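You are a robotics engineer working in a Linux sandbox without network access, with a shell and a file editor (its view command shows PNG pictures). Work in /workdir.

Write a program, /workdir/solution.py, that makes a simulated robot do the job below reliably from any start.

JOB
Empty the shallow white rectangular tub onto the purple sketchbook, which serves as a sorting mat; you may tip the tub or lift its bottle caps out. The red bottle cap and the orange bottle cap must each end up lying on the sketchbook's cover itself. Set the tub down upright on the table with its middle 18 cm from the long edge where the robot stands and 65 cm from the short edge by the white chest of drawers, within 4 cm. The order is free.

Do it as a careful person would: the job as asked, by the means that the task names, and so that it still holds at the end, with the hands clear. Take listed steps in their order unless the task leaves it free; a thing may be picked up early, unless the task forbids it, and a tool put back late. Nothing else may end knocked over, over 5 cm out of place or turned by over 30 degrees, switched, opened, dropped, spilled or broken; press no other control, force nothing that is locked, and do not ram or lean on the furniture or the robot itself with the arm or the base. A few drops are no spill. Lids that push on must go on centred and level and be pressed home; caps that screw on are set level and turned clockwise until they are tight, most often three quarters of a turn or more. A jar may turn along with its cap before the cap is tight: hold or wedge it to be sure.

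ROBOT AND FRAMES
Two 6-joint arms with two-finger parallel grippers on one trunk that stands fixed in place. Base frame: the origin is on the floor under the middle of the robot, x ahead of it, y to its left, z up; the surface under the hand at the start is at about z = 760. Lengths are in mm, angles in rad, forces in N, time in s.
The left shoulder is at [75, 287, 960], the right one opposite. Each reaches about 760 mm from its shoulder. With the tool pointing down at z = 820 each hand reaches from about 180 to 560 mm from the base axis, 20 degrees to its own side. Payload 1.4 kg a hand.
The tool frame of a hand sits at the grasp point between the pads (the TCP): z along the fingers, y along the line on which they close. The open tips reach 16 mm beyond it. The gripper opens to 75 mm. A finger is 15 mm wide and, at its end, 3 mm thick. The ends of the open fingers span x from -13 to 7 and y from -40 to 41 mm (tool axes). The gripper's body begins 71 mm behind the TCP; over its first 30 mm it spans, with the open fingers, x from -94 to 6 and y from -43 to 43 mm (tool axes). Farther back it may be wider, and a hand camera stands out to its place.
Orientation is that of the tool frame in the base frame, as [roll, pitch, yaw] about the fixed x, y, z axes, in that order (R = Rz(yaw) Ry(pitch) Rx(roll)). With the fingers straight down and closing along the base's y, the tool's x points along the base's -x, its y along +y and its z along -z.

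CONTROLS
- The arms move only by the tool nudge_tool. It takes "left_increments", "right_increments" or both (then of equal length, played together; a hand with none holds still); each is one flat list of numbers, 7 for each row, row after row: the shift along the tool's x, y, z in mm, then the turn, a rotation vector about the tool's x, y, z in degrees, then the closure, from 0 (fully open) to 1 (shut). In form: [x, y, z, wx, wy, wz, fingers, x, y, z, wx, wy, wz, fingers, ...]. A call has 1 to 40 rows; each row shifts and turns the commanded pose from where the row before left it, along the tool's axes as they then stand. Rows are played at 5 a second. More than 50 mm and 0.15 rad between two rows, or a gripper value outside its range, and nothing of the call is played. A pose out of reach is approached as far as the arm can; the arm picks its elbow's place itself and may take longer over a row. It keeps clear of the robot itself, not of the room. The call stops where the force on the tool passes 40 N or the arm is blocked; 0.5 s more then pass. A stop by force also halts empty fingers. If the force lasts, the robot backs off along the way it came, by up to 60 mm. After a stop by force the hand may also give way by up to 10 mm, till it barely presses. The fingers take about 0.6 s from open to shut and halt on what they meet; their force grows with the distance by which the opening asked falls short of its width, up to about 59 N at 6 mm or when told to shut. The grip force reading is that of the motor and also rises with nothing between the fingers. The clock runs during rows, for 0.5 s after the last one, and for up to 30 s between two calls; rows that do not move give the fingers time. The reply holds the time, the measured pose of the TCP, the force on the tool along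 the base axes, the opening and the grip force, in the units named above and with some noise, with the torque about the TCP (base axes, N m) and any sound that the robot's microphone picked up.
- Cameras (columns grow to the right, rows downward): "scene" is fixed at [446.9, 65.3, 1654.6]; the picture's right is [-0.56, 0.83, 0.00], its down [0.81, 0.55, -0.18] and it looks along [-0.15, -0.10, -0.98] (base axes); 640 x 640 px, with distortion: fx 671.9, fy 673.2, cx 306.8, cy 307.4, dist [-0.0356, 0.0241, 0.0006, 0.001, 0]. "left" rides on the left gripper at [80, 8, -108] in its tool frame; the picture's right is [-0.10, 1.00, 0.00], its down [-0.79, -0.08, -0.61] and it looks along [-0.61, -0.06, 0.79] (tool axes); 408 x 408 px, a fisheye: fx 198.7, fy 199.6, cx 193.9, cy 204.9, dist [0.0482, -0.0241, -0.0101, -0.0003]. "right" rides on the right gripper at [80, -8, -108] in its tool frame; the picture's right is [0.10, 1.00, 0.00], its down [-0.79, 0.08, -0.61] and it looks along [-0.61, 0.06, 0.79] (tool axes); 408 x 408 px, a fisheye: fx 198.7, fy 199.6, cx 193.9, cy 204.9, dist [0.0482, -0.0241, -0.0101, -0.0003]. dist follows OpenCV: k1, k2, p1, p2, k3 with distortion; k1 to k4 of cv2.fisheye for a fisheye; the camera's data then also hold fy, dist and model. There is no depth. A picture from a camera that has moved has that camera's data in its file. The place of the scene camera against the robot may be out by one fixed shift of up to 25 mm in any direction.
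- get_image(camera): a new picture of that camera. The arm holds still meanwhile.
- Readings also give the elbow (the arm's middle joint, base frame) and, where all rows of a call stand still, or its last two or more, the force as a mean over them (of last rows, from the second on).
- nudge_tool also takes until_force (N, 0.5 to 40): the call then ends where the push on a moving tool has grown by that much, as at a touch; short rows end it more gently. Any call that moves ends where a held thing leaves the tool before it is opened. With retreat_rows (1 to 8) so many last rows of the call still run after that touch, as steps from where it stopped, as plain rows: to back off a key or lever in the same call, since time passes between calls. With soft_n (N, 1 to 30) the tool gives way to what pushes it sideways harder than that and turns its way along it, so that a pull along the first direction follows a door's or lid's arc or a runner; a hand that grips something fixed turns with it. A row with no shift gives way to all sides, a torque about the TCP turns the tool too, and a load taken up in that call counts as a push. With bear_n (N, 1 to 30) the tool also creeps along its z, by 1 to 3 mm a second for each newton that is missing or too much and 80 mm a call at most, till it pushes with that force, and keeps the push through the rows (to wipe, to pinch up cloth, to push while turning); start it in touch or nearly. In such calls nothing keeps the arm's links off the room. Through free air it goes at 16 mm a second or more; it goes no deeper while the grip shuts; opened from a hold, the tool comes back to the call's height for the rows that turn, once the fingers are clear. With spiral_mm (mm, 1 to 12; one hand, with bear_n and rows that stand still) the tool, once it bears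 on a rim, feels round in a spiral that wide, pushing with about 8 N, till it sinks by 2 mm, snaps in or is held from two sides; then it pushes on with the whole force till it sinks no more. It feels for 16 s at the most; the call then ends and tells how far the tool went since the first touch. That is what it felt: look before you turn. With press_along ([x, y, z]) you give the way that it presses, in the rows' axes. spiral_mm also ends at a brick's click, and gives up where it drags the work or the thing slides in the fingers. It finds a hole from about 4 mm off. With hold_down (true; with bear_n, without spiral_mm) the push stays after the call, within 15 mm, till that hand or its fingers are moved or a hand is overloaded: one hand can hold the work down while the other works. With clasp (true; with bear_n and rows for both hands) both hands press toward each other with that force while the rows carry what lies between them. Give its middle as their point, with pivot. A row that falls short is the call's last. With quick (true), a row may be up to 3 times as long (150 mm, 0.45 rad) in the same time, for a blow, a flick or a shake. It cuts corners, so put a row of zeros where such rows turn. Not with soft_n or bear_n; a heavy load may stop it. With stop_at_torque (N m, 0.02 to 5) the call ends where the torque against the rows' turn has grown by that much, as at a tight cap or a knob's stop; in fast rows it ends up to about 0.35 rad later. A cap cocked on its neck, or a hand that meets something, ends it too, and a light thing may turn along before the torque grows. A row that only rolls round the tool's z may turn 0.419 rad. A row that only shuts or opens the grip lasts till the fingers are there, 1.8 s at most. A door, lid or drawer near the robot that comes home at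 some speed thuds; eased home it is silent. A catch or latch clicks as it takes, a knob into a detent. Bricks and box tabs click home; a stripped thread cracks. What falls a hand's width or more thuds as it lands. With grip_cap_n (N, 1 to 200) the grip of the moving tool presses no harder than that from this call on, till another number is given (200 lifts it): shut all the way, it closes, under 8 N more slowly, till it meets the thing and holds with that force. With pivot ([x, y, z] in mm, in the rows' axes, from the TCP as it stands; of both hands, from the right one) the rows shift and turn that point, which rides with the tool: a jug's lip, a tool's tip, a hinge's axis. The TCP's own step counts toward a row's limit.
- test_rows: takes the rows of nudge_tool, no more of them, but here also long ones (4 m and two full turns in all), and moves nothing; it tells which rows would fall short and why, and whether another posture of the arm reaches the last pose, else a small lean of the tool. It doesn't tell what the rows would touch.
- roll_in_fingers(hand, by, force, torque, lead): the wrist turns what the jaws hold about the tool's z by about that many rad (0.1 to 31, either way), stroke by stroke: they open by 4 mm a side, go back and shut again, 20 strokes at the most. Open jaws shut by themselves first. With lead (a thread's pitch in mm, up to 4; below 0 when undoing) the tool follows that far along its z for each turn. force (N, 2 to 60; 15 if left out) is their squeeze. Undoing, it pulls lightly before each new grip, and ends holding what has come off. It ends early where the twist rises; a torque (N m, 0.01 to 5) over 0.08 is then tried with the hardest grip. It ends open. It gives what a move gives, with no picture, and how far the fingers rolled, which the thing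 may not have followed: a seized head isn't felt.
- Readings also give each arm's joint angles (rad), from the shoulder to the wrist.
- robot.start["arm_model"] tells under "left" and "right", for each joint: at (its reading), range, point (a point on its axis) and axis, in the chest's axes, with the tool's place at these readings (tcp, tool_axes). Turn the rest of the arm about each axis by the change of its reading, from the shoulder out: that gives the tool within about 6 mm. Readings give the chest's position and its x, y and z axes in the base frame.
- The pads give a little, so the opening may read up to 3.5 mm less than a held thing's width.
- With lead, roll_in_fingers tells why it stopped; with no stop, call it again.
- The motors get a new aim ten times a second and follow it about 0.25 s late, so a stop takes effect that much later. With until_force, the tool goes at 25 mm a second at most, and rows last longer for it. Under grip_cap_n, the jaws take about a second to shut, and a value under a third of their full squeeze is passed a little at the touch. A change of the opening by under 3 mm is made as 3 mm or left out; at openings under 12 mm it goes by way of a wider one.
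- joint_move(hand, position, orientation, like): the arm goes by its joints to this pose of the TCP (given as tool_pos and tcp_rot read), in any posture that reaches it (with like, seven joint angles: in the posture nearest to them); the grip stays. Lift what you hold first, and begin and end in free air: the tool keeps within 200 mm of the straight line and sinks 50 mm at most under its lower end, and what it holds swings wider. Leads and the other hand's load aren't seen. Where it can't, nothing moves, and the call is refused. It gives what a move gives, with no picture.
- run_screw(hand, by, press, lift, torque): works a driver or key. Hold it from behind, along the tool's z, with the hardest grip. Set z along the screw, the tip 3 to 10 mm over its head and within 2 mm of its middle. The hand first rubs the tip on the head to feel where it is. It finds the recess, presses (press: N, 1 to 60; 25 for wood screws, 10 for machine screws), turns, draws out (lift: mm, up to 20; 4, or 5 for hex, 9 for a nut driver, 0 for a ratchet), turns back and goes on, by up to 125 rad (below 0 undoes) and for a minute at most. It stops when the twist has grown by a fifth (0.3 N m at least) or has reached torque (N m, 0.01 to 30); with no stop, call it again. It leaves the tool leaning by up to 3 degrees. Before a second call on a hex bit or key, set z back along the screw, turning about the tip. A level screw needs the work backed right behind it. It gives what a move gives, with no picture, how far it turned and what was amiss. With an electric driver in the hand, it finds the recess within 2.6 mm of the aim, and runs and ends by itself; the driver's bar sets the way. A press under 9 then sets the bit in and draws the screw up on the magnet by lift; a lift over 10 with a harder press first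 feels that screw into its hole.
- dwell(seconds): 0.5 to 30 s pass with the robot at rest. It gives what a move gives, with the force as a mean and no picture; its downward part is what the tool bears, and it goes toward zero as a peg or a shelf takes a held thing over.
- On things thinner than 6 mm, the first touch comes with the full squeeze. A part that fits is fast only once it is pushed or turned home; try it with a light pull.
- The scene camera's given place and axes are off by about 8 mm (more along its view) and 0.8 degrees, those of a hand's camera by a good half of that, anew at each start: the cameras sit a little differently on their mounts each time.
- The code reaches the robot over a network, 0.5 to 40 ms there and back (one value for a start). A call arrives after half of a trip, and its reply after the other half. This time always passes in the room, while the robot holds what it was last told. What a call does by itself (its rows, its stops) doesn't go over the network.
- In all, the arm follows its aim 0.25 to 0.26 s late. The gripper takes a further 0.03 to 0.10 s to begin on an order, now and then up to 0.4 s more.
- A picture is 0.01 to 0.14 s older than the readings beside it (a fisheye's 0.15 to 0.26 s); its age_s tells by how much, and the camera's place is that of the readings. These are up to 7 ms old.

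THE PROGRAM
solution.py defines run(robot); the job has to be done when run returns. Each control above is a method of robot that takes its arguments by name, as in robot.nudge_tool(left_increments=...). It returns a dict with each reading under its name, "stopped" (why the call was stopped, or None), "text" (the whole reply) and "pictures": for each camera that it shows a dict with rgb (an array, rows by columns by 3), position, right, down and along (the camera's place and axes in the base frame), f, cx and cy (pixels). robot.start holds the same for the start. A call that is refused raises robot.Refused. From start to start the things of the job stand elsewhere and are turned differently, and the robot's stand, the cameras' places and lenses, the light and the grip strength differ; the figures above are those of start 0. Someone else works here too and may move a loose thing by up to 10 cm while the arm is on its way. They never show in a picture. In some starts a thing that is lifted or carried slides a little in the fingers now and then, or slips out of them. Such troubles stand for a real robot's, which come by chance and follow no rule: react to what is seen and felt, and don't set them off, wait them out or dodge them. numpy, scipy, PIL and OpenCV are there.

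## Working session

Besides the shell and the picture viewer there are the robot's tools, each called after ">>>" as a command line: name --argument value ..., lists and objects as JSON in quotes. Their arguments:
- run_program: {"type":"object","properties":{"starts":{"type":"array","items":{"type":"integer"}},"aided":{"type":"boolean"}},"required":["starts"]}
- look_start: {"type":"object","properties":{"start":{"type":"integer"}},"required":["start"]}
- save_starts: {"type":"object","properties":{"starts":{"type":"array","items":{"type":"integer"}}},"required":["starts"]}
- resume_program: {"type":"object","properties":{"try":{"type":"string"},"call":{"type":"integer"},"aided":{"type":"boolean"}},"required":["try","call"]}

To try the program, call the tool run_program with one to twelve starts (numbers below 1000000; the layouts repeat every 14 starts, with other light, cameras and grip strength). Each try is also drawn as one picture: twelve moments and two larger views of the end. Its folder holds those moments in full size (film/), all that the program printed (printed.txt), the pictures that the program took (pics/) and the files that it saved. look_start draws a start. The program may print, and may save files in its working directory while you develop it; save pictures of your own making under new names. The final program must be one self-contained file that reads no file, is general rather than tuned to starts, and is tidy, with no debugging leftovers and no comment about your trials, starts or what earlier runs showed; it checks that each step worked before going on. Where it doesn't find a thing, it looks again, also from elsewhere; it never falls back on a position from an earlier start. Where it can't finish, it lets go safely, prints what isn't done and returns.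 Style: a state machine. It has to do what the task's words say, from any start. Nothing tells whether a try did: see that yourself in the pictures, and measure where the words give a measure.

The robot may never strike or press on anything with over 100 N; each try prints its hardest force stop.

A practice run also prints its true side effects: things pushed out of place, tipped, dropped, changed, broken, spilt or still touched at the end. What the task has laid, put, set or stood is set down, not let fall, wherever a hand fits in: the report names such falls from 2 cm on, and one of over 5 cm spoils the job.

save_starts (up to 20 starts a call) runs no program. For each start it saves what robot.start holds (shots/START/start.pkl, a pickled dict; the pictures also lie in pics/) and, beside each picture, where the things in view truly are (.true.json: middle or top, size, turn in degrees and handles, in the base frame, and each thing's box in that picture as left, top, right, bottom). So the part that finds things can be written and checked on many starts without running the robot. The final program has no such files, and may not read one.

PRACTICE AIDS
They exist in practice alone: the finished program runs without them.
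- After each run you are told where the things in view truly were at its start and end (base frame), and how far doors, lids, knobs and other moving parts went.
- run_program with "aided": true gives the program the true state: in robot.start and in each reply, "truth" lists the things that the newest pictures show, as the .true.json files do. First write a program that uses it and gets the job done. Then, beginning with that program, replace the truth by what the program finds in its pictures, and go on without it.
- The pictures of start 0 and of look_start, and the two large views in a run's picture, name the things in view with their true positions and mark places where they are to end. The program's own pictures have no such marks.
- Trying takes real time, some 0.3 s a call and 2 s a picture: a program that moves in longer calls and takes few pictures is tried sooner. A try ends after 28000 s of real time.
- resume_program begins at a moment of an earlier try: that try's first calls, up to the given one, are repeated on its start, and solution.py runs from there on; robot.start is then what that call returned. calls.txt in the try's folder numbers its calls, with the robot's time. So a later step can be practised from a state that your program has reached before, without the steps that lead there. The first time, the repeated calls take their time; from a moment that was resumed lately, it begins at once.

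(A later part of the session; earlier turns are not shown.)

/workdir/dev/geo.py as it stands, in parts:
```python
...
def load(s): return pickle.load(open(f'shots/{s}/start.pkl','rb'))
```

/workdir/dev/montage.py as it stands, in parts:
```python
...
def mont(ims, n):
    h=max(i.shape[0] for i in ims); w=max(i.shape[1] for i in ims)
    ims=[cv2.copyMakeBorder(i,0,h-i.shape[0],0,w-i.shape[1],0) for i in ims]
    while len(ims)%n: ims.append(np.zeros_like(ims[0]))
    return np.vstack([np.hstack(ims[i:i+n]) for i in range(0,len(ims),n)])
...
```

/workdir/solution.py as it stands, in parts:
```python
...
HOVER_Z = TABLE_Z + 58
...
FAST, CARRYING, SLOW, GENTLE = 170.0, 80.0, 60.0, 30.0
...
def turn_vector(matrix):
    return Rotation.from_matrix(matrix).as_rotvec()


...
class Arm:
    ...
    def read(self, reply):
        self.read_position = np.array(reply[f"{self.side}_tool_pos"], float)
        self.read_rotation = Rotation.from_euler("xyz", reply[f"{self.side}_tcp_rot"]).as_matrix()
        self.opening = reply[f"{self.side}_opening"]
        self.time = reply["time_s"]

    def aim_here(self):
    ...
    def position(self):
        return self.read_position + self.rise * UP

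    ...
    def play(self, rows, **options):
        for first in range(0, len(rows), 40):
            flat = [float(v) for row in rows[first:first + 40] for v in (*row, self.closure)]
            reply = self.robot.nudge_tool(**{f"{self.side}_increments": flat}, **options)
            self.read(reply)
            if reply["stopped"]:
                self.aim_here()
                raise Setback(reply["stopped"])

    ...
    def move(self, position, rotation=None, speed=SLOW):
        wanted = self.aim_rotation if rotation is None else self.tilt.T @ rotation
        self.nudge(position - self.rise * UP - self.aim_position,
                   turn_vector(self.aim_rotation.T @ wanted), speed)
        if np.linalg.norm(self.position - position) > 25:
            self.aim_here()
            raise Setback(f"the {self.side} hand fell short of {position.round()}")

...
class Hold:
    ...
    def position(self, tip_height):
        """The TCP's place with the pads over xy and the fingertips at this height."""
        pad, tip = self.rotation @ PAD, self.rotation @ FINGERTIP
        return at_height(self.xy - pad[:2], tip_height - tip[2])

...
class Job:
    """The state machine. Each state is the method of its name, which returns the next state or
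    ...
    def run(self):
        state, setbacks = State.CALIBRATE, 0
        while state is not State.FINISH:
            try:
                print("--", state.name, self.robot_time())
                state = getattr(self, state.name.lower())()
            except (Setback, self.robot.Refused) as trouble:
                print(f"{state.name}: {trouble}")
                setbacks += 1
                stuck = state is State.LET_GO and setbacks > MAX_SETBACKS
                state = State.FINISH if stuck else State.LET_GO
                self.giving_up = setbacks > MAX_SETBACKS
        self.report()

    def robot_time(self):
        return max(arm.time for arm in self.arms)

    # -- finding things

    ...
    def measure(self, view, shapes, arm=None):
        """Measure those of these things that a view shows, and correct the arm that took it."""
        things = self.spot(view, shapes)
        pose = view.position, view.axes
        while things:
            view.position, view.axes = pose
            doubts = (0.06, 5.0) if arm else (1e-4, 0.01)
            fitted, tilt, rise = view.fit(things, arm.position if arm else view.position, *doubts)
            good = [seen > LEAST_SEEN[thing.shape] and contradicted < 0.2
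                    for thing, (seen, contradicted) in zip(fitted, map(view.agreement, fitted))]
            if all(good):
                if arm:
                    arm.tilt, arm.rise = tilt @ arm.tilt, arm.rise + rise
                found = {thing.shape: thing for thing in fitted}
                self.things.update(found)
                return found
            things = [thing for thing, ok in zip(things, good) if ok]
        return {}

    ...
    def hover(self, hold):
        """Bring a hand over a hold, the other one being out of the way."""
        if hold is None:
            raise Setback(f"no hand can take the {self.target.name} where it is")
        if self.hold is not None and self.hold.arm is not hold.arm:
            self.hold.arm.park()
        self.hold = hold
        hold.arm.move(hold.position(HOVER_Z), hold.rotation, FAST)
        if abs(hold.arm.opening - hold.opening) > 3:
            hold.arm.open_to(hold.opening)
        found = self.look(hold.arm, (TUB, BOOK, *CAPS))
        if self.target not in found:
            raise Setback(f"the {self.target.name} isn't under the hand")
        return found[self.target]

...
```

>>> run_program --starts '[0]'

```text
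start 0: the program ran to its end; ended at 172 s after 138 calls; force stops 0; side effects: none; picture: runs/006_start0/film.png
truly, at the start (base frame, mm): bottle cap middle [370.0, 60.0, 768.0], turned -90.0 degrees; sketchbook middle [581.0, 72.0, 766.0], turned 171.0 degrees; bottle cap middle [380.0, 0.0, 770.0], turned -90.0 degrees; cap tub middle [380.0, 30.0, 775.0], turned -90.0 degrees; craft table top [630.0, -300.0, 760.0], turned -90.0 degrees; bottle cap middle [570.0, -100.0, 766.0], turned -90.0 degrees; violet paint jar middle [605.0, -317.0, 779.0], turned -98.0 degrees; grass painting middle [611.0, -301.0, 760.0], its own corners [[537.0, -197.0, 760.0], [540.0, -408.0, 760.0], [688.0, -405.0, 760.0], [687.0, -195.0, 760.0]], 100% lying open; paint jar lid middle [640.0, -85.0, 765.0], turned -70.0 degrees; wide flat paintbrush middle [563.0, -421.0, 794.0], turned 66.0 degrees; mixing cup middle [583.0, -387.0, 775.0], turned -90.0 degrees; paint jar lid middle [715.0, -115.0, 794.0], turned -80.0 degrees; white paint jar middle [715.0, -115.0, 779.0], turned -80.0 degrees
truly, at the end (base frame, mm): bottle cap middle [559.0, 131.0, 779.0], turned -98.0 degrees; sketchbook middle [581.0, 72.0, 766.0], turned 171.0 degrees; bottle cap middle [540.0, 70.0, 781.0], turned -35.0 degrees; cap tub middle [415.0, -205.0, 775.0], turned -89.0 degrees; craft table top [630.0, -300.0, 760.0], turned -90.0 degrees; postcard-size canvas board middle [565.0, 325.0, 762.0], turned -95.0 degrees; wide flat paintbrush middle [563.0, -421.0, 794.0], turned 66.0 degrees; mixing cup middle [583.0, -387.0, 775.0], turned -90.0 degrees; violet paint jar middle [605.0, -317.0, 779.0], turned -98.0 degrees; grass painting middle [611.0, -301.0,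 760.0], its own corners [[537.0, -197.0, 760.0], [540.0, -408.0, 760.0], [688.0, -405.0, 760.0], [687.0, -195.0, 760.0]], 100% lying open; bottle cap middle [570.0, -100.0, 766.0], turned -90.0 degrees; sketch pen middle [670.0, 346.0, 765.0], turned 5.0 degrees
truly, parts that move: pen drawer slides from 0 (shut) to 320 (open) mm: 0 at the start, 0 to 0 on the way, 0 at the end; desk fan speed dial turns from 0 (shut) to 120 (open) degrees: 0 at the start, 0 to 0 on the way, 0 at the end; desk fan vanes turns from 0 (shut) to 180 (open) degrees: 0 at the start, 0 to 0 on the way, 0 at the end
-- CALIBRATE 0.0
-- MEASURE_TABLE 6.7
the tub's place is at [ 406. -201.]
-- SURVEY 12.2
-- APPROACH_CAP 20.6
-- GRIP_CAP 31.3
touch -1.1 offset [-4.4  2.4]
-- CARRY_CAP 44.5
-- LAY_CAP 50.5
laid red cap [563. 133.] touch -10.6 margin 51.0
-- SURVEY 58.8
-- APPROACH_CAP 61.9
-- GRIP_CAP 69.4
touch 0.4 offset [-2.5  5. ]
-- CARRY_CAP 83.6
-- LAY_CAP 89.1
laid orange cap [544.  72.] touch -9.4 margin 41.0
-- SURVEY 100.2
-- APPROACH_TUB 103.4
-- GRIP_TUB 109.4
pinch 1.0 9.6
-- CARRY_TUB 117.3
held 19.2 [-4.7 14.6 -0.4] 12.7 0.7 0.08 [379.  36.]
CARRY_TUB: the tub didn't come along
-- LET_GO 119.6
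-- SURVEY 135.2
-- APPROACH_TUB 135.2
-- GRIP_TUB 140.0
pinch 1.1 10.2
-- CARRY_TUB 147.8
held 15.8 [0.7 0.6 0. ] -1.1 0.77 0.03 [387.  45.]
-- SET_TUB 156.9
held 16.9 [ 0.1 -0.6  0. ] -1.1 0.79 0.01 [ 406. -203.]
set 5.5 [ 413. -202.]
-- SURVEY 167.9
done: both caps lie on the sketchbook, the tub stands 5 mm from its place
```

View /workdir/runs/006_start0/film.png

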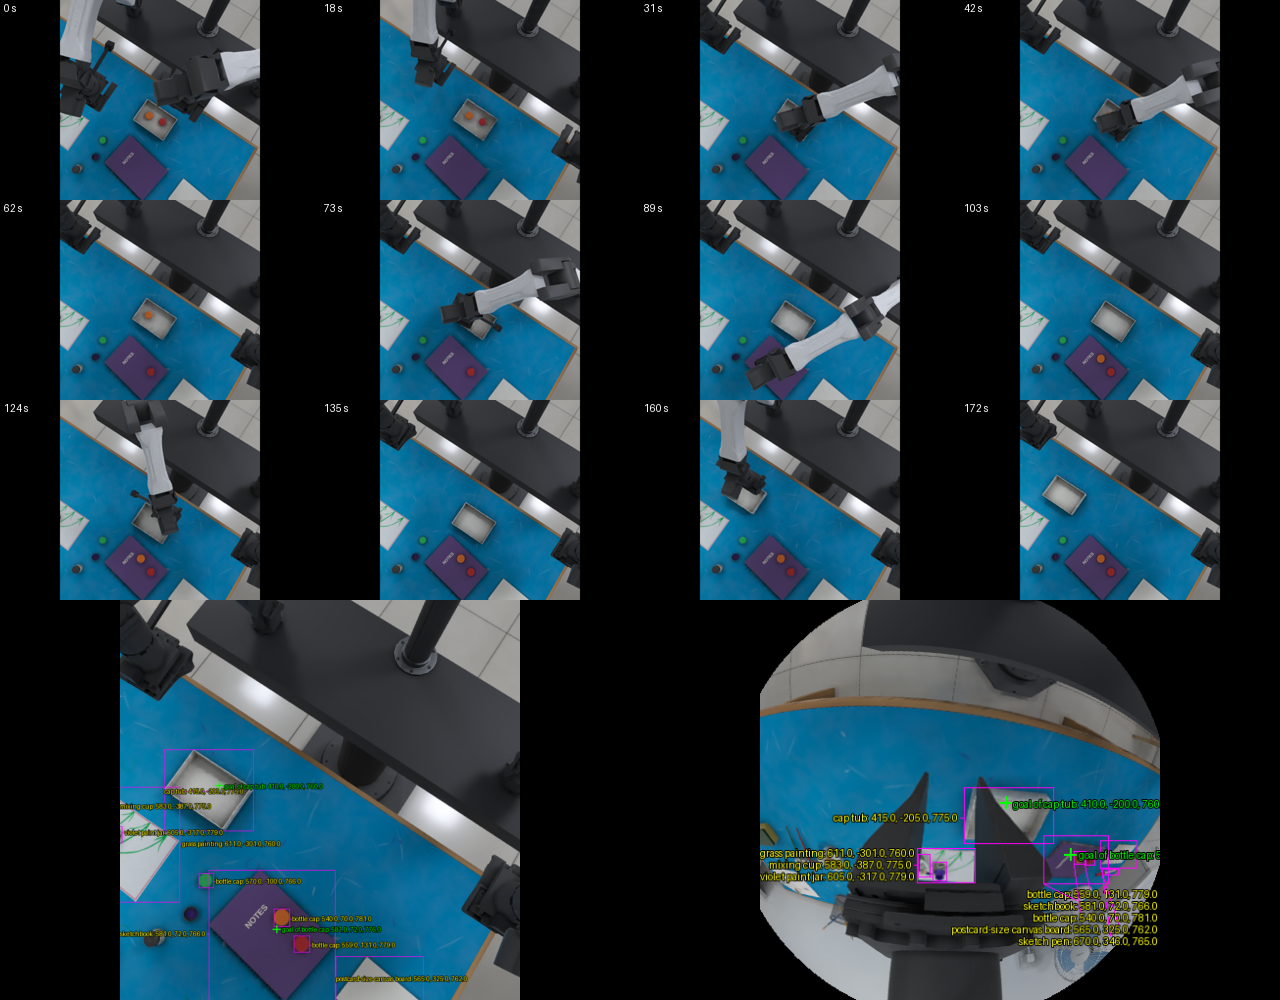

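```bash
cd /workdir && ls runs/006_start0 runs/006_start0/pics | head -100; cat runs/006_start0/calls.txt | cut -c1-150 | sed -n 1,140p
```

```text
runs/006_start0:
calls.txt
film
film.png
pics
printed.txt
solution.py

runs/006_start0/pics:
000_left.json
000_left.png
000_right.json
000_right.png
000_scene.json
000_scene.png
003_left.json
003_left.png
007_right.json
007_right.png
008_left.json
008_left.png
010_left.json
010_left.png
011_left.json
011_left.png
013_left.json
013_left.png
015_right.json
015_right.png
018_right.json
018_right.png
027_scene.json
027_scene.png
031_left.json
031_left.png
033_left.json
033_left.png
038_left.json
038_left.png
043_left.json
043_left.png
049_left.json
049_left.png
055_left.json
055_left.png
065_scene.json
065_scene.png
069_left.json
069_left.png
072_left.json
072_left.png
078_left.json
078_left.png
084_left.json
084_left.png
091_left.json
091_left.png
104_scene.json
104_scene.png
108_right.json
108_right.png
117_right.json
117_right.png
131_scene.json
131_scene.png
133_right.json
133_right.png
145_right.json
145_right.png
148_right.json
148_right.png
160_right.json
160_right.png
163_scene.json
163_scene.png
1 0.9 s nudge_tool
2 3.7 s nudge_tool
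3 3.7 s get_image
4 4.7 s nudge_tool
5 6.7 s nudge_tool
6 6.7 s get_image
7 6.7 s get_image
8 8.1 s nudge_tool
9 8.1 s get_image
10 8.2 s get_image
11 9.3 s nudge_tool
12 9.4 s get_image
13 11.0 s nudge_tool
14 11.0 s get_image
15 12.2 s nudge_tool
16 12.2 s get_image
17 13.2 s nudge_tool
18 14.1 s nudge_tool
19 15.9 s nudge_tool
20 16.8 s nudge_tool
21 17.8 s nudge_tool
22 18.7 s nudge_tool
23 20.6 s nudge_tool
24 20.7 s get_image
25 26.3 s nudge_tool
26 27.4 s nudge_tool
27 27.5 s get_image
28 31.3 s nudge_tool
29 31.3 s get_image
30 32.6 s nudge_tool
31 33.6 s nudge_tool
32 34.9 s nudge_tool
33 35.0 s get_image
34 36.0 s nudge_tool
35 36.9 s nudge_tool
36 37.9 s nudge_tool
37 37.9 s get_image
38 39.3 s nudge_tool
39 40.2 s nudge_tool
40 41.2 s nudge_tool
41 42.1 s nudge_tool
42 42.1 s get_image
43 44.5 s nudge_tool
44 46.1 s nudge_tool
45 47.0 s nudge_tool
46 50.5 s nudge_tool
47 50.5 s get_image
48 53.0 s nudge_tool
49 54.0 s nudge_tool
50 55.1 s nudge_tool
51 56.2 s nudge_tool
52 57.8 s nudge_tool
53 58.8 s nudge_tool
54 61.9 s nudge_tool
55 61.9 s get_image
56 67.8 s nudge_tool
57 69.4 s nudge_tool
58 69.5 s get_image
59 70.7 s nudge_tool
60 72.2 s nudge_tool
61 72.3 s get_image
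62 73.2 s nudge_tool
63 74.2 s nudge_tool
64 75.2 s nudge_tool
65 76.1 s nudge_tool
66 76.1 s get_image
67 77.5 s nudge_tool
68 78.5 s nudge_tool
69 79.4 s nudge_tool
70 80.4 s nudge_tool
71 80.4 s get_image
72 83.6 s nudge_tool
73 85.1 s nudge_tool
74 86.1 s nudge_tool
75 89.1 s nudge_tool
76 89.1 s get_image
77 91.8 s nudge_tool
78 92.7 s nudge_tool
79 93.7 s nudge_tool
80 94.8 s nudge_tool
81 96.4 s nudge_tool
82 97.4 s nudge_tool
83 98.3 s nudge_tool
84 99.3 s nudge_tool
85 100.2 s nudge_tool
86 103.4 s nudge_tool
87 103.4 s get_image
88 108.2 s nudge_tool
89 109.4 s nudge_tool
90 109.4 s get_image
91 110.7 s nudge_tool
92 111.7 s nudge_tool
93 113.2 s nudge_tool
94 114.2 s nudge_tool
95 117.3 s nudge_tool
96 118.7 s nudge_tool
97 119.6 s nudge_tool
98 119.7 s get_image
99 121.8 s nudge_tool
100 122.7 s nudge_tool
101 123.6 s nudge_tool
102 124.6 s nudge_tool
103 125.7 s nudge_tool
104 127.5 s nudge_tool
105 128.4 s nudge_tool
106 129.4 s nudge_tool
107 130.3 s nudge_tool
108 131.3 s nudge_tool
109 135.2 s nudge_tool
110 135.3 s get_image
111 140.0 s nudge_tool
112 140.0 s get_image
113 141.2 s nudge_tool
114 142.2 s nudge_tool
115 143.6 s nudge_tool
116 144.5 s nudge_tool
117 147.8 s nudge_tool
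118 149.0 s nudge_tool
119 150.1 s nudge_tool
120 151.1 s nudge_tool
121 152.0 s nudge_tool
122 152.1 s get_image
123 154.5 s nudge_tool
124 156.9 s nudge_tool
125 156.9 s get_image
126 158.0 s nudge_tool
127 159.1 s nudge_tool
128 160.1 s nudge_tool
129 161.0 s nudge_tool
130 162.0 s nudge_tool
131 162.9 s nudge_tool
132 163.8 s nudge_tool
133 165.0 s nudge_tool
134 166.9 s nudge_tool
135 167.9 s nudge_tool
136 167.9 s get_image
137 172.0 s nudge_tool
138 172.1 s get_image
```

```bash
cd /workdir && cat dev/montage.py && python3 - <<'EOF'
import sys; sys.path.insert(0,'dev')
import cv2, numpy as np
P='runs/006_start0/pics/'
names=['108_right','117_right','133_right','145_right','148_right','160_right','049_left','055_left','091_left']
ims=[cv2.imread(P+n+'.png') for n in names]
rows=[np.hstack(ims[i:i+3]) for i in range(0,9,3)]
cv2.imwrite('/tmp/m.png',np.vstack(rows))
EOF
```

```text
import sys, pickle, cv2, numpy as np
def mont(ims, n):
    h=max(i.shape[0] for i in ims); w=max(i.shape[1] for i in ims)
    ims=[cv2.copyMakeBorder(i,0,h-i.shape[0],0,w-i.shape[1],0) for i in ims]
    while len(ims)%n: ims.append(np.zeros_like(ims[0]))
    return np.vstack([np.hstack(ims[i:i+n]) for i in range(0,len(ims),n)])
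if __name__=='__main__':
    cam=sys.argv[1]; out=sys.argv[2]; n=int(sys.argv[3])
    ims=[]
    for s in sys.argv[4:]:
        d=pickle.load(open(f'shots/{s}/start.pkl','rb'))
        im=d['pictures'][cam]['rgb'][:,:,::-1].copy()
        cv2.putText(im,s,(5,25),0,0.8,(0,255,255),2)
        ims.append(im)
    cv2.imwrite(out,mont(ims,n))
```

View /tmp/m.png

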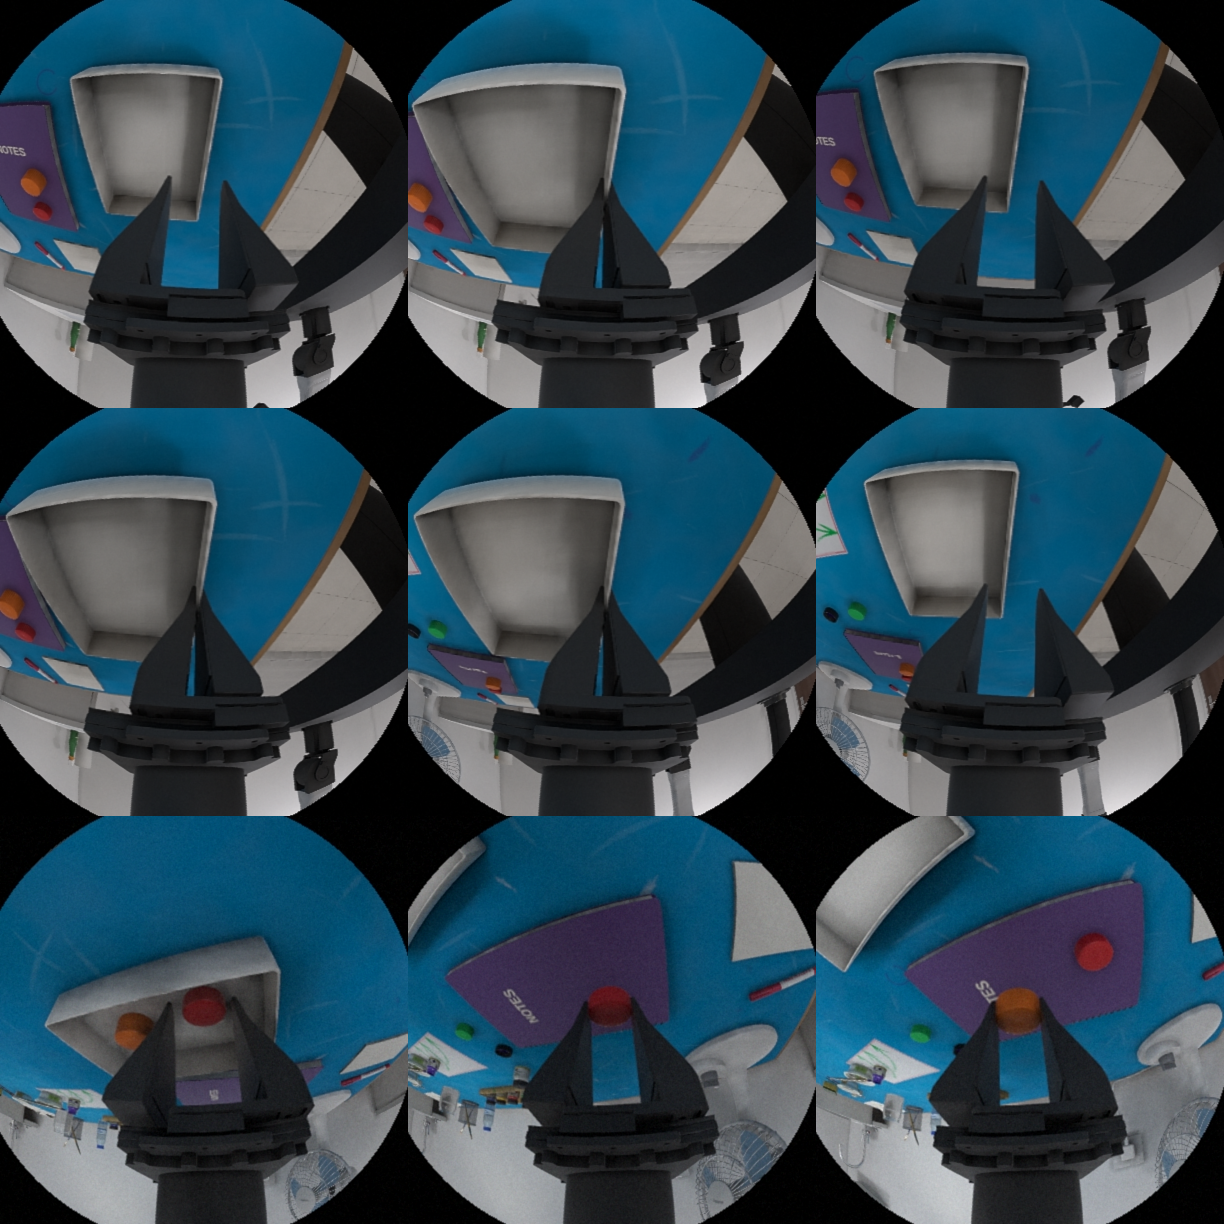

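```bash
cd /workdir && cp solution.py dev/main.py && python3 - <<'EOF'
import re
s=open('dev/main.py').read()
s=s.replace('''                print("--", state.name, self.robot_time())
''','''                dbg("--", state.name)  # DBG
''')
s=s.replace('''    def robot_time(self):
        return max(arm.time for arm in self.arms)

''','')
s=s.replace('''        self.time = reply["time_s"]
''','')
out=[]
for l in s.split('\n'):
    if re.match(r'\s*print\("(touch|laid|pinch|held|set)"',l):
        l=l.replace('print(','dbg(')+'  # DBG'
    out.append(l)
s='\n'.join(out)
s=s.replace('''                found = {thing.shape: thing for thing in fitted}
''','''                found = {thing.shape: thing for thing in fitted}
                dbg("   measured", arm and arm.side, [(t.shape.name, t.xy.round(1).tolist(), round(np.degrees(t.yaw)), t.base) for t in fitted], np.degrees(turn_vector(arm.tilt)).round(1) if arm else "", round(arm.rise, 1) if arm else "")  # DBG
''')
s=s.replace('''        self.hold = hold
        hold.arm.move(hold.position(HOVER_Z), hold.rotation, FAST)
''','''        self.hold = hold
        dbg("   hold", hold.arm.side, hold.xy.round(), round(np.degrees(hold.yaw)), round(np.degrees(hold.lean)), hold.opening)  # DBG
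        hold.arm.move(hold.position(HOVER_Z), hold.rotation, FAST)
''')
s=s.replace('''            self.read(reply)
            if reply["stopped"]:''','''            self.read(reply)
            dbg("      ", self.side[0], "aim", self.aim_position.round(1), "read-aim", (self.read_position - self.aim_position).round(1), "tip", round(self.tip_height, 1), "open", self.opening, "F", reply[f"{self.side}_contact_force"])  # DBG
            if reply["stopped"]:''')
open('dev/main.py','w').write(s)
open('dev/debug_tail.py','w').write('''

import pickle as _pickle
_LOG, _LINES, _T = [], [], [0.0, 0]


def dbg(*words):
    _LINES.append(f"{_T[1]:3d} {_T[0]:6.1f} " + " ".join(str(w) for w in words))


class _Logged:
    def __init__(self, robot):
        self._robot, self.start, self.Refused = robot, robot.start, robot.Refused
        _LOG.append(("start", {}, robot.start))

    def __getattr__(self, name):
        def call(**kw):
            reply = getattr(self._robot, name)(**kw)
            _LOG.append((name, kw, reply))
            _T[1] += 1
            _T[0] = reply.get("time_s", _T[0])
            if reply.get("stopped"):
                dbg("STOPPED", reply["stopped"])
            for line in reply.get("text", "").splitlines():
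                if "sound" in line or "heard" in line:
                    dbg("TEXT", line)
            return reply
        return call


_print = print


def print(*words):
    dbg("PRINT", *words)
    _print(*words)


def run(robot):
    np.set_printoptions(suppress=True, linewidth=200)
    try:
        Job(_Logged(robot)).run()
    finally:
        _pickle.dump(_LOG, open("log.pkl", "wb"))
        open("dbg.txt", "w").write("\\n".join(_LINES) + "\\n")
''')
open('dev/build.sh','w').write('''#!/bin/bash
cd /workdir
if [ "$1" = final ]; then grep -v '# DBG$' dev/main.py > solution.py; else cat dev/main.py dev/debug_tail.py > solution.py; fi
python3 -c "import ast;ast.parse(open('solution.py').read())" && echo built
''')
EOF
chmod +x dev/build.sh && dev/build.sh
```

```text
built
```

>>> run_program --starts '[1,2,5,8]'

```text
start 1: the program ran to its end; ended at 131 s after 110 calls; force stops 0; side effects: none; picture: runs/007_start1/film.png
truly, at the start (base frame, mm): bottle cap middle [320.0, 60.0, 768.0], turned -90.0 degrees; sketchbook middle [546.0, 107.0, 766.0], turned -178.0 degrees; bottle cap middle [330.0, 0.0, 770.0], turned -90.0 degrees; cap tub middle [330.0, 30.0, 775.0], turned -90.0 degrees; craft table top [580.0, -300.0, 760.0], turned -90.0 degrees; postcard-size canvas board middle [515.0, 325.0, 762.0], turned -95.0 degrees; bottle cap middle [520.0, -100.0, 766.0], turned -90.0 degrees; paint jar lid middle [590.0, -85.0, 765.0], turned -70.0 degrees; pen cap middle [625.0, 293.0, 766.0], turned 5.0 degrees; violet paint jar middle [555.0, -317.0, 779.0], turned -98.0 degrees; grass painting middle [561.0, -301.0, 760.0], its own corners [[487.0, -197.0, 760.0], [490.0, -408.0, 760.0], [638.0, -405.0, 760.0], [637.0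, -195.0, 760.0]], 100% lying open; paint jar lid middle [665.0, -115.0, 794.0], turned -80.0 degrees
truly, at the end (base frame, mm): bottle cap middle [512.0, 135.0, 779.0], turned -70.0 degrees; sketchbook middle [546.0, 107.0, 766.0], turned -178.0 degrees; bottle cap middle [518.0, 69.0, 781.0], turned -35.0 degrees; cap tub middle [360.0, -204.0, 775.0], turned -92.0 degrees; craft table top [580.0, -300.0, 760.0], turned -90.0 degrees; wide flat paintbrush middle [513.0, -421.0, 794.0], turned 66.0 degrees; postcard-size canvas board middle [515.0, 325.0, 762.0], turned -95.0 degrees; mixing cup middle [533.0, -387.0, 775.0], turned -90.0 degrees; violet paint jar middle [555.0, -317.0, 779.0], turned -98.0 degrees; grass painting middle [561.0, -301.0, 760.0], its own corners [[487.0, -197.0, 760.0], [490.0, -408.0, 760.0], [638.0, -405.0, 760.0], [637.0, -195.0, 760.0]], 100% lying open; bottle cap middle [520.0, -100.0, 766.0], turned -90.0 degrees; sketch pen middle [620.0, 346.0, 765.0], turned 5.0 degrees; pen cap middle [625.0, 293.0, 766.0], turned 5.0 degrees; spare mixing cup middle [560.0, -605.0, 775.0], turned -50.0 degrees
truly, parts that move: desk fan speed dial turns from 0 (shut) to 120 (open) degrees: 0 at the start, 0 to 0 on the way, 0 at the end
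the tub's place is at [ 358. -197.]
done: both caps lie on the sketchbook, the tub stands 6 mm from its place

start 2: the program ran to its end; ended at 129 s after 110 calls; force stops 0; side effects: none; picture: runs/007_start2/film.png
truly, at the start (base frame, mm): bottle cap middle [320.0, 160.0, 768.0], turned -90.0 degrees; sketchbook middle [523.0, 185.0, 766.0], turned 164.0 degrees; bottle cap middle [330.0, 100.0, 770.0], turned -90.0 degrees; cap tub middle [330.0, 130.0, 775.0], turned -90.0 degrees; craft table top [580.0, -200.0, 760.0], turned -90.0 degrees; bottle cap middle [520.0, 0.0, 766.0], turned -90.0 degrees; violet paint jar middle [555.0, -217.0, 779.0], turned -98.0 degrees; paint jar lid middle [590.0, 15.0, 765.0], turned -70.0 degrees; postcard-size canvas board middle [515.0, 425.0, 762.0], turned -95.0 degrees; grass painting middle [561.0, -200.0, 760.0], its own corners [[487.0, -97.0, 760.0], [490.0, -308.0, 760.0], [638.0, -304.0, 760.0], [637.0, -95.0, 760.0]], 100% lying open; wide flat paintbrush middle [513.0, -321.0, 794.0], turned 66.0 degrees; mixing cup middle [533.0, -287.0, 775.0], turned -90.0 degrees; paint jar lid middle [665.0, -15.0, 794.0], turned -80.0 degrees; white paint jar middle [665.0, -15.0, 779.0], turned -80.0 degrees; pen cap middle [625.0, 393.0, 766.0], turned 5.0 degrees
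truly, at the end (base frame, mm): bottle cap middle [483.0, 183.0, 779.0], turned -105.0 degrees; sketchbook middle [523.0, 184.0, 766.0], turned 164.0 degrees; bottle cap middle [510.0, 243.0, 781.0], turned -18.0 degrees; cap tub middle [362.0, -97.0, 775.0], turned -90.0 degrees; craft table top [580.0, -200.0, 760.0], turned -90.0 degrees; wide flat paintbrush middle [513.0, -321.0, 794.0], turned 66.0 degrees; postcard-size canvas board middle [515.0, 425.0, 762.0], turned -95.0 degrees; mixing cup middle [533.0, -287.0, 775.0], turned -90.0 degrees; violet paint jar middle [555.0, -217.0, 779.0], turned -98.0 degrees; grass painting middle [561.0, -200.0, 760.0], its own corners [[487.0, -97.0, 760.0], [490.0, -308.0, 760.0], [638.0, -304.0, 760.0], [637.0, -95.0, 760.0]], 100% lying open; spare mixing cup middle [560.0, -505.0, 775.0], turned -50.0 degrees; pen cap middle [625.0, 393.0, 766.0], turned 5.0 degrees; sketch pen middle [620.0, 446.0, 765.0], turned 5.0 degrees; round paintbrush middle [572.0, -600.0, 771.0], turned 0.0 degrees
truly, parts that move: desk fan speed dial turns from 0 (shut) to 120 (open) degrees: 0 at the start, 0 to 0 on the way, 0 at the end
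the tub's place is at [ 355. -105.]
done: both caps lie on the sketchbook, the tub stands 7 mm from its place

start 5: the program ran to its end; ended at 160 s after 131 calls; force stops 0; side effects: none; picture: runs/007_start5/film.png
truly, at the start (base frame, mm): bottle cap middle [420.0, 110.0, 768.0], turned -90.0 degrees; sketchbook middle [603.0, 106.0, 766.0], turned -177.0 degrees; bottle cap middle [430.0, 50.0, 770.0], turned -90.0 degrees; cap tub middle [430.0, 80.0, 775.0], turned -90.0 degrees; craft table top [680.0, -250.0, 760.0], turned -90.0 degrees; bottle cap middle [620.0, -50.0, 766.0], turned -90.0 degrees; postcard-size canvas board middle [615.0, 375.0, 762.0], turned -95.0 degrees; violet paint jar middle [655.0, -267.0, 779.0], turned -98.0 degrees; paint jar lid middle [690.0, -35.0, 765.0], turned -70.0 degrees; grass painting middle [661.0, -250.0, 760.0], its own corners [[587.0, -147.0, 760.0], [590.0, -358.0, 760.0], [738.0, -354.0, 760.0], [737.0, -145.0, 760.0]], 100% lying open; wide flat paintbrush middle [613.0, -371.0, 794.0], turned 66.0 degrees; pen cap middle [725.0, 343.0, 766.0], turned 5.0 degrees; mixing cup middle [633.0, -337.0, 775.0], turned -90.0 degrees
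truly, at the end (base frame, mm): bottle cap middle [563.0, 147.0, 779.0], turned -107.0 degrees; sketchbook middle [603.0, 106.0, 766.0], turned -177.0 degrees; bottle cap middle [570.0, 83.0, 781.0], turned -34.0 degrees; cap tub middle [464.0, -147.0, 775.0], turned -91.0 degrees; craft table top [680.0, -250.0, 760.0], turned -90.0 degrees; wide flat paintbrush middle [613.0, -371.0, 794.0], turned 66.0 degrees; postcard-size canvas board middle [615.0, 375.0, 762.0], turned -95.0 degrees; mixing cup middle [633.0, -337.0, 775.0], turned -90.0 degrees; pen drawer middle [504.0, 130.0, 656.0], slid to 0.0 (shut 0.0, open 320.0); violet paint jar middle [655.0, -267.0, 779.0], turned -98.0 degrees
truly, parts that move: desk fan speed dial turns from 0 (shut) to 120 (open) degrees: 0 at the start, 0 to 0 on the way, 0 at the end; desk fan vanes turns from 0 (shut) to 180 (open) degrees: 0 at the start, 0 to 0 on the way, 0 at the end; pen drawer slides from 0 (shut) to 320 (open) mm: 0 at the start, 0 to 0 on the way, 0 at the end
the tub's place is at [ 458. -144.]
done: both caps lie on the sketchbook, the tub stands 6 mm from its place

start 8: the program ran to its end; ended at 135 s after 111 calls; force stops 0; side effects: none; picture: runs/007_start8/film.png
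truly, at the start (base frame, mm): bottle cap middle [420.0, 60.0, 768.0], turned -90.0 degrees; sketchbook middle [616.0, 54.0, 766.0], turned 94.0 degrees; bottle cap middle [430.0, 0.0, 770.0], turned -90.0 degrees; cap tub middle [430.0, 30.0, 775.0], turned -90.0 degrees; craft table top [680.0, -300.0, 760.0], turned -90.0 degrees; bottle cap middle [620.0, -100.0, 766.0], turned -90.0 degrees; violet paint jar middle [655.0, -317.0, 779.0], turned -98.0 degrees; paint jar lid middle [690.0, -85.0, 765.0], turned -70.0 degrees; grass painting middle [661.0, -301.0, 760.0], its own corners [[587.0, -197.0, 760.0], [590.0, -408.0, 760.0], [738.0, -405.0, 760.0], [737.0, -195.0, 760.0]], 100% lying open; wide flat paintbrush middle [613.0, -421.0, 794.0], turned 66.0 degrees; mixing cup middle [633.0, -387.0, 775.0], turned -90.0 degrees; paint jar lid middle [765.0, -115.0, 794.0], turned -80.0 degrees; postcard-size canvas board middle [615.0, 325.0, 762.0], turned -95.0 degrees; white paint jar middle [765.0, -115.0, 779.0], turned -80.0 degrees
truly, at the end (base frame, mm): bottle cap middle [543.0, 80.0, 779.0], turned -115.0 degrees; sketchbook middle [616.0, 54.0, 766.0], turned 94.0 degrees; bottle cap middle [574.0, 20.0, 781.0], turned -79.0 degrees; cap tub middle [462.0, -192.0, 775.0], turned -90.0 degrees; craft table top [680.0, -300.0, 760.0], turned -90.0 degrees; postcard-size canvas board middle [615.0, 325.0, 762.0], turned -95.0 degrees; wide flat paintbrush middle [613.0, -421.0, 794.0], turned 66.0 degrees; mixing cup middle [633.0, -387.0, 775.0], turned -90.0 degrees; violet paint jar middle [655.0, -317.0, 779.0], turned -98.0 degrees
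truly, parts that move: desk fan speed dial turns from 0 (shut) to 120 (open) degrees: 0 at the start, 0 to 0 on the way, 0 at the end
the tub's place is at [ 458. -198.]
SET_TUB: the tub didn't come along
done: both caps lie on the sketchbook, the tub stands 8 mm from its place
```

```bash
cd /workdir && grep -h -E "touch|pinch|held|set |PRINT|TEXT|STOPPED" runs/007_start{1,2,5,8}/dbg.txt; cat runs/007_start1/dbg.txt | sed -n 22,75p | cut -c1-220
```

```text
 16   12.0 PRINT the tub's place is at [ 358. -197.]
 40   37.4 touch -0.8 offset [-4.2  4.7]
 48   49.8 laid red cap [512. 134.] touch -6.1 margin 43.0
 70   75.1 touch 0.1 offset [-3.8  4.6]
 78   88.3 laid orange cap [515.  67.] touch -5.6 margin 44.0
 92  109.7 pinch 1.1 9.0
 95  111.7 held 19.4 [ 0.6 -0.2  0. ] 0.9 0.86 0.0 [319.  38.]
 98  116.5 held 19.9 [0.5 0.2 0. ] 0.5 0.86 0.02 [ 359. -197.]
108  126.4 set 4.6 [ 363. -195.]
110  130.6 PRINT done: both caps lie on the sketchbook, the tub stands 6 mm from its place
 16   13.1 PRINT the tub's place is at [ 355. -105.]
 39   37.9 touch 0.3 offset [-6.4  2.9]
 47   49.4 laid red cap [481. 187.] touch -4.8 margin 35.0
 69   73.7 touch 0.5 offset [-6.2  3.2]
 77   86.8 laid orange cap [507. 246.] touch -5.4 margin 43.0
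 90  107.0 pinch 0.9 9.5
 95  111.1 held 15.7 [ 4.6 -2.1  0.2] -8.2 0.79 0.03 [318. 126.]
 98  115.9 held 9.0 [-3.6  1.7  0. ] 4.7 0.84 0.03 [ 354. -104.]
108  125.4 set 3.7 [ 360. -101.]
110  129.5 PRINT done: both caps lie on the sketchbook, the tub stands 7 mm from its place
 12   10.2 PRINT the tub's place is at [ 458. -144.]
 37   40.4 touch 0.4 offset [-5.8  3.2]
 47   54.5 laid red cap [562. 146.] touch -4.0 margin 35.0
 78   90.2 touch 0.5 offset [-3.8  3.1]
 87  103.8 laid orange cap [570.  79.] touch -4.0 margin 40.0
111  136.2 pinch 1.2 10.0
115  139.2 held 19.8 [0.5 0.1 0. ] 1.1 0.84 0.0 [435.  97.]
118  144.1 held 15.6 [-0.3  0.3 -0. ] 3.4 0.85 0.01 [ 455. -144.]
129  155.5 set 7.9 [ 466. -141.]
131  159.8 PRINT done: both caps lie on the sketchbook, the tub stands 6 mm from its place
 12    9.3 PRINT the tub's place is at [ 458. -198.]
 36   35.7 touch 0.7 offset [-3.9  3.4]
 45   47.9 laid red cap [542.  79.] touch -1.6 margin 35.0
 72   78.6 touch 1.5 offset [-6.6  5.6]
 80   91.2 laid orange cap [573.  18.] touch -7.3 margin 47.0
 93  112.3 pinch 0.8 9.0
 97  115.5 held 18.8 [ 4.3 -0.4  0. ] -1.9 0.73 0.11 [424.  21.]
100  120.3 held 19.2 [-11.4   2.2  -0.6] 15.1 0.87 0.04 [ 454. -198.]
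100  120.3 PRINT SET_TUB: the tub didn't come along
111  134.5 PRINT done: both caps lie on the sketchbook, the tub stands 8 mm from its place
 23   19.4    hold left [312.  67.] -40 15 42
 24   24.5        l aim [309.9  68.9 835.3] read-aim [-1.   1.8  0.5] tip 818.5 open 75.0 F [-2.7, 3.7, 1.2]
 25   25.7        l aim [309.9  68.9 835.3] read-aim [0.2 0.8 0.3] tip 818.3 open 42.0 F [-2.2, 1.9, 0.1]
 26   25.7    measured left [('tub', [325.5, 23.8], 87, 760.0), ('sketchbook', [543.3, 88.0], 89, 760.0), ('red cap', [314.6, 56.5], 0, 762.0)] [ 1.2  0.  -0. ] -0.4
 26   25.7 -- GRIP_CAP
 27   27.1        l aim [312.2  58.5 827.6] read-aim [-1.1  3.5 -0.5] tip 809.5 open 42.0 F [-2.8, 4.5, -0.2]
 28   28.0        l aim [313.3  55.  824.1] read-aim [-0.8  3.2  0.3] tip 806.8 open 42.0 F [-2.8, 3.6, 0.8]
 29   29.5        l aim [312.2  58.5 784.6] read-aim [ 1.9 -1.9  3.5] tip 770.5 open 42.0 F [0.2, -0.2, 2.8]
 31   30.5        l aim [309.   60.6 784.6] read-aim [ 0.9 -0.6  0.2] tip 767.2 open 42.0 F [1.8, -0.9, 0.4]
 32   31.4        l aim [310.   59.2 787.9] read-aim [-0.5  1.  -2.9] tip 767.4 open 42.0 F [0.3, 1.3, -0.3]
 33   32.3        l aim [311.4  57.7 791. ] read-aim [-2.3  2.3 -4.4] tip 769.0 open 42.0 F [-0.8, 1.5, -1.5]
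 34   33.2        l aim [313.2  56.3 792.5] read-aim [-1.   1.6 -3.2] tip 771.7 open 42.0 F [-0.4, 2.0, -2.4]
 36   34.6        l aim [313.2  56.3 775.6] read-aim [ 2.2 -1.1  5. ] tip 763.0 open 42.0 F [-0.6, -0.3, 2.0]
 37   35.6        l aim [313.2  56.3 771.6] read-aim [ 2.1 -1.2  8.6] tip 762.6 open 42.0 F [-0.7, 0.7, 5.6]
 38   36.5        l aim [313.2  56.3 767.6] read-aim [ 2.  -1.5 12.3] tip 762.3 open 42.0 F [-1.3, 1.4, 7.3]
 39   37.4        l aim [313.2  56.3 774.9] read-aim [ 2.4 -1.2  5.5] tip 762.8 open 42.0 F [1.1, -1.8, 3.9]
 40   37.4 touch -0.8 offset [-4.2  4.7]
 41   39.6        l aim [313.2  56.3 774.9] read-aim [ 3.2 -1.4  5.5] tip 762.0 open 29.4 F [-1.4, 1.2, 3.3]
 41   39.6 -- CARRY_CAP
 42   41.1        l aim [316.4  54.9 820.4] read-aim [-2.1  3.4 -5. ] tip 797.1 open 29.4 F [1.4, -2.4, -3.5]
 43   42.0        l aim [318.5  51.5 825.4] read-aim [-1.1  3.6 -4.8] tip 802.3 open 29.4 F [-0.2, 0.2, -1.4]
 44   45.6        l aim [508.9 137.5 820.4] read-aim [ 0.2 -2.2  3.2] tip 805.2 open 29.4 F [-4.1, 1.1, 0.2]
 45   45.6    measured left [('sketchbook', [547.0, 104.9], 89, 760.0)] [ 1.3 -0.8 -0. ] 4.7
 45   45.6 -- LAY_CAP
 46   48.0        l aim [508.9 137.5 781.7] read-aim [ 2.3 -2.7  9.7] tip 778.7 open 29.4 F [-0.5, -0.4, 3.8]
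 47   48.9        l aim [508.9 137.5 777.7] read-aim [ 2.4 -2.6 13.5] tip 778.5 open 29.4 F [2.8, -0.1, 6.2]
 48   49.8        l aim [508.9 137.5 786.2] read-aim [ 2.3 -2.6  5.6] tip 779.1 open 29.4 F [-2.6, 0.6, 1.4]
 48   49.8 laid red cap [512. 134.] touch -6.1 margin 43.0
 49   50.9        l aim [508.9 137.5 786.2] read-aim [ 2.2 -3.   6. ] tip 779.5 open 46.4 F [-3.9, 0.9, 0.5]
 50   52.5        l aim [511.1 134.5 830.7] read-aim [ -2.2  -0.2 -10.5] tip 807.6 open 46.4 F [0.2, -0.4, -2.4]
 51   53.4        l aim [513.3 134.7 841.1] read-aim [-1.9 -0.4 -8.9] tip 819.6 open 46.4 F [-0.1, -0.6, -2.8]
 51   53.4 -- SURVEY
 52   56.3        l aim [260.  340.  945.3] read-aim [ 3.7 -1.3 -2.7] tip 931.3 open 46.4 F [3.1, -0.7, 0.5]
 53   56.3    measured None [('tub', [323.6, 20.0], 91, 760.0), ('sketchbook', [543.3, 103.5], 93, 760.0), ('red cap', [509.4, 132.5], 0, 773.0), ('orange cap', [326.9, -9.7], 0, 762.0)]  
 53   56.3 -- APPROACH_CAP
 53   56.3    hold left [327. -10.] -90 15 55
 54   62.3        l aim [326.9  -6.6 830.6] read-aim [0.6 2.4 2.4] tip 820.4 open 46.4 F [-3.0, 4.5, -0.2]
 55   63.4        l aim [326.9  -6.6 830.6] read-aim [-0.3  1.8  2.5] tip 820.5 open 55.4 F [-2.5, 3.7, 0.2]
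 56   63.4    measured left [('tub', [326.1, 20.4], 87, 760.0), ('orange cap', [325.6, -6.1], 0, 762.0)] [ 1.4 -0.4 -0. ] -1.8
 56   63.4 -- GRIP_CAP
 57   64.7        l aim [325.6  -3.  829.1] read-aim [ 0.4 -0.1 -0.9] tip 809.1 open 55.4 F [1.4, -1.8, 1.0]
 58   65.6        l aim [325.1  -3.  825.9] read-aim [ 1.6 -1.3  1.7] tip 808.5 open 55.4 F [1.5, -1.1, 0.7]
 59   66.5        l aim [324.   -1.7 823.4] read-aim [ 0.4 -0.1 -0.2] tip 804.1 open 55.4 F [1.9, -1.1, 0.6]
 60   68.1        l aim [325.6  -3.  786.1] read-aim [ 1.8 -2.1  5.5] tip 772.5 open 55.4 F [-0.6, 0.7, 0.9]
 62   69.1        l aim [323.5   0.7 786.1] read-aim [ 0.7 -1.1  1.3] tip 768.3 open 55.4 F [0.9, -0.2, 0.8]
 63   70.0        l aim [324.6  -0.3 790.3] read-aim [-0.9  0.8 -2.8] tip 768.4 open 55.4 F [0.4, -0.4, -1.3]
 64   70.9        l aim [326.2  -2.2 794.4] read-aim [-1.   1.  -3.5] tip 771.8 open 55.4 F [1.1, -0.5, -1.7]
 66   72.3        l aim [326.2  -2.2 777.1] read-aim [ 2.1 -3.1  5.2] tip 763.2 open 55.4 F [0.9, -0.1, 2.1]
 67   73.2        l aim [326.2  -2.2 773.1] read-aim [ 2.  -3.5  7.9] tip 761.9 open 55.4 F [-0.2, -0.5, 2.9]
 68   74.1        l aim [326.2  -2.2 769.1] read-aim [ 2.8 -4.2 11.5] tip 761.5 open 55.4 F [0.3, -0.1, 4.4]
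 69   75.1        l aim [326.2  -2.2 775.6] read-aim [ 3.  -4.1  5.4] tip 761.9 open 55.4 F [0.9, -0.3, 1.9]
 70   75.1 touch 0.1 offset [-3.8  4.6]
 71   78.2        l aim [326.2  -2.2 775.6] read-aim [ 3.4 -3.9  5.6] tip 762.2 open 30.5 F [0.8, -1.6, 2.2]
 71   78.2 -- CARRY_CAP
```

```bash
cd /workdir && cat > dev/show.py <<'EOF'
import sys, pickle, cv2, numpy as np
sys.path.insert(0,'/workdir/dev')
from montage import mont
# usage: show.py ncols run:call run:call ...
ims=[]; cache={}
for a in sys.argv[2:]:
    run,call=a.split(':')
    if run not in cache: cache[run]=pickle.load(open(f'/workdir/runs/{run}/log.pkl','rb'))
    for c in call.split(','):
        name,kw,rep=cache[run][int(c)]
        im=list(rep['pictures'].values())[0]['rgb'][:,:,::-1].copy()
        if im.shape[0]!=408: im=cv2.resize(im,(408,408),interpolation=cv2.INTER_AREA)
        cv2.putText(im,f'{run[4:]}:{c}',(3,14),0,0.5,(0,255,255),1)
        ims.append(im)
cv2.imwrite('/tmp/m.png',mont(ims,int(sys.argv[1])))
EOF
python3 dev/show.py 3 007_start8:97,100 007_start2:95,98 007_start5:115,118; sed -n '/GRIP_TUB/,$p' runs/007_start8/dbg.txt | cut -c1-200
```

```text
 87  103.6 -- GRIP_TUB
 88  105.5        r aim [372.1  23.8 843.4] read-aim [-0.2 -0.7  2.6] tip 812.6 open 33.6 F [-0.9, -0.3, 0.4]
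 89  106.4        r aim [372.3  24.6 836.8] read-aim [1.3 1.1 6.2] tip 809.5 open 33.6 F [0.7, -0.7, 1.3]
 90  107.3        r aim [370.8  22.7 833.2] read-aim [1.  1.1 4.6] tip 804.4 open 33.6 F [0.6, -0.6, 1.1]
 91  108.7        r aim [372.1  23.8 803.4] read-aim [1.4 2.8 6.8] tip 776.7 open 33.6 F [-0.1, -0.4, 1.8]
 92  109.6        r aim [370.7  21.1 796.6] read-aim [0.6 1.9 5.8] tip 769.0 open 33.6 F [-0.2, 0.1, 0.6]
 93  112.3        r aim [370.7  21.1 796.6] read-aim [0.4 1.8 5. ] tip 768.2 open 0.8 F [-1.4, -1.2, 1.7]
 93  112.3 pinch 0.8 9.0
 93  112.3 -- CARRY_TUB
 94  113.6        r aim [371.1  22.9 821.6] read-aim [-3.7 -3.2 -9.1] tip 779.1 open 0.8 F [0.5, -0.3, -2.2]
 95  114.5        r aim [374.8  26.1 830.7] read-aim [-1.6 -1.4 -4.4] tip 792.9 open 0.8 F [-2.1, -4.3, -3.1]
 96  115.5        r aim [372.7  24.3 826. ] read-aim [-1.4 -0.5 -4.8] tip 787.8 open 0.8 F [4.2, 4.9, -1.0]
 97  115.5 held 18.8 [ 4.3 -0.4  0. ] -1.9 0.73 0.11 [424.  21.]
 98  118.0        r aim [346.3 -85.5 820.5] read-aim [-1.5 -0.4 -3.4] tip 783.6 open 0.8 F [3.1, 2.5, -1.1]
 99  120.3        r aim [ 405.3 -194.8  820.5] read-aim [-1.3  0.1  1.2] tip 788.2 open 0.8 F [-3.6, -0.4, -0.4]
 99  120.3 -- SET_TUB
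100  120.3 held 19.2 [-11.4   2.2  -0.6] 15.1 0.87 0.04 [ 454. -198.]
100  120.3 PRINT SET_TUB: the tub didn't come along
100  120.3 -- LET_GO
101  122.0        r aim [ 405.3 -194.8  798.5] read-aim [1.1 0.9 5. ] tip 769.9 open 0.8 F [-0.4, 0.3, 2.9]
102  122.9        r aim [ 405.3 -194.8  794.5] read-aim [1.2 0.8 8.7] tip 769.6 open 0.8 F [-1.6, -0.2, 4.4]
103  123.8        r aim [ 405.3 -194.8  790.5] read-aim [ 1.9  1.1 10.6] tip 767.5 open 0.8 F [-0.3, 0.5, 5.6]
104  124.8        r aim [ 405.3 -194.8  786.5] read-aim [ 2.9  1.3 11.3] tip 764.2 open 0.8 F [0.5, -0.4, 6.4]
105  125.7        r aim [ 405.3 -194.8  782.5] read-aim [ 2.9  1.3 15.1] tip 764.0 open 0.8 F [-0.7, 0.0, 9.4]
106  126.6        r aim [ 405.3 -194.8  792.6] read-aim [2.9 1.2 5.7] tip 764.7 open 0.8 F [0.9, 0.3, 2.7]
107  127.9        r aim [ 405.3 -194.8  792.6] read-aim [2.6 1.3 4.9] tip 763.9 open 34.8 F [-0.2, 1.2, 2.7]
108  129.7        r aim [ 407.9 -193.5  848.6] read-aim [-3.  -0.6 -6.3] tip 808.8 open 34.8 F [1.8, 0.1, -3.3]
109  130.6        r aim [ 410.9 -192.9  854.8] read-aim [-3.  -0.5 -5.7] tip 815.6 open 34.8 F [-0.6, 0.1, -1.6]
110  134.5        r aim [ 260.  -340.   966.1] read-aim [ 0.4  1.8 -2.9] tip 931.1 open 34.8 F [0.5, 0.1, -0.6]
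110  134.5 -- SURVEY
111  134.5    measured None [('tub', [456.5, -189.4], 89, 760.0), ('sketchbook', [616.0, 63.8], 4, 760.0), ('red cap', [541.8, 86.7], 0, 773.0), ('orange cap', [572.6, 24.9], 0, 773.0)]  
111  134.5 PRINT done: both caps lie on the sketchbook, the tub stands 8 mm from its place
```

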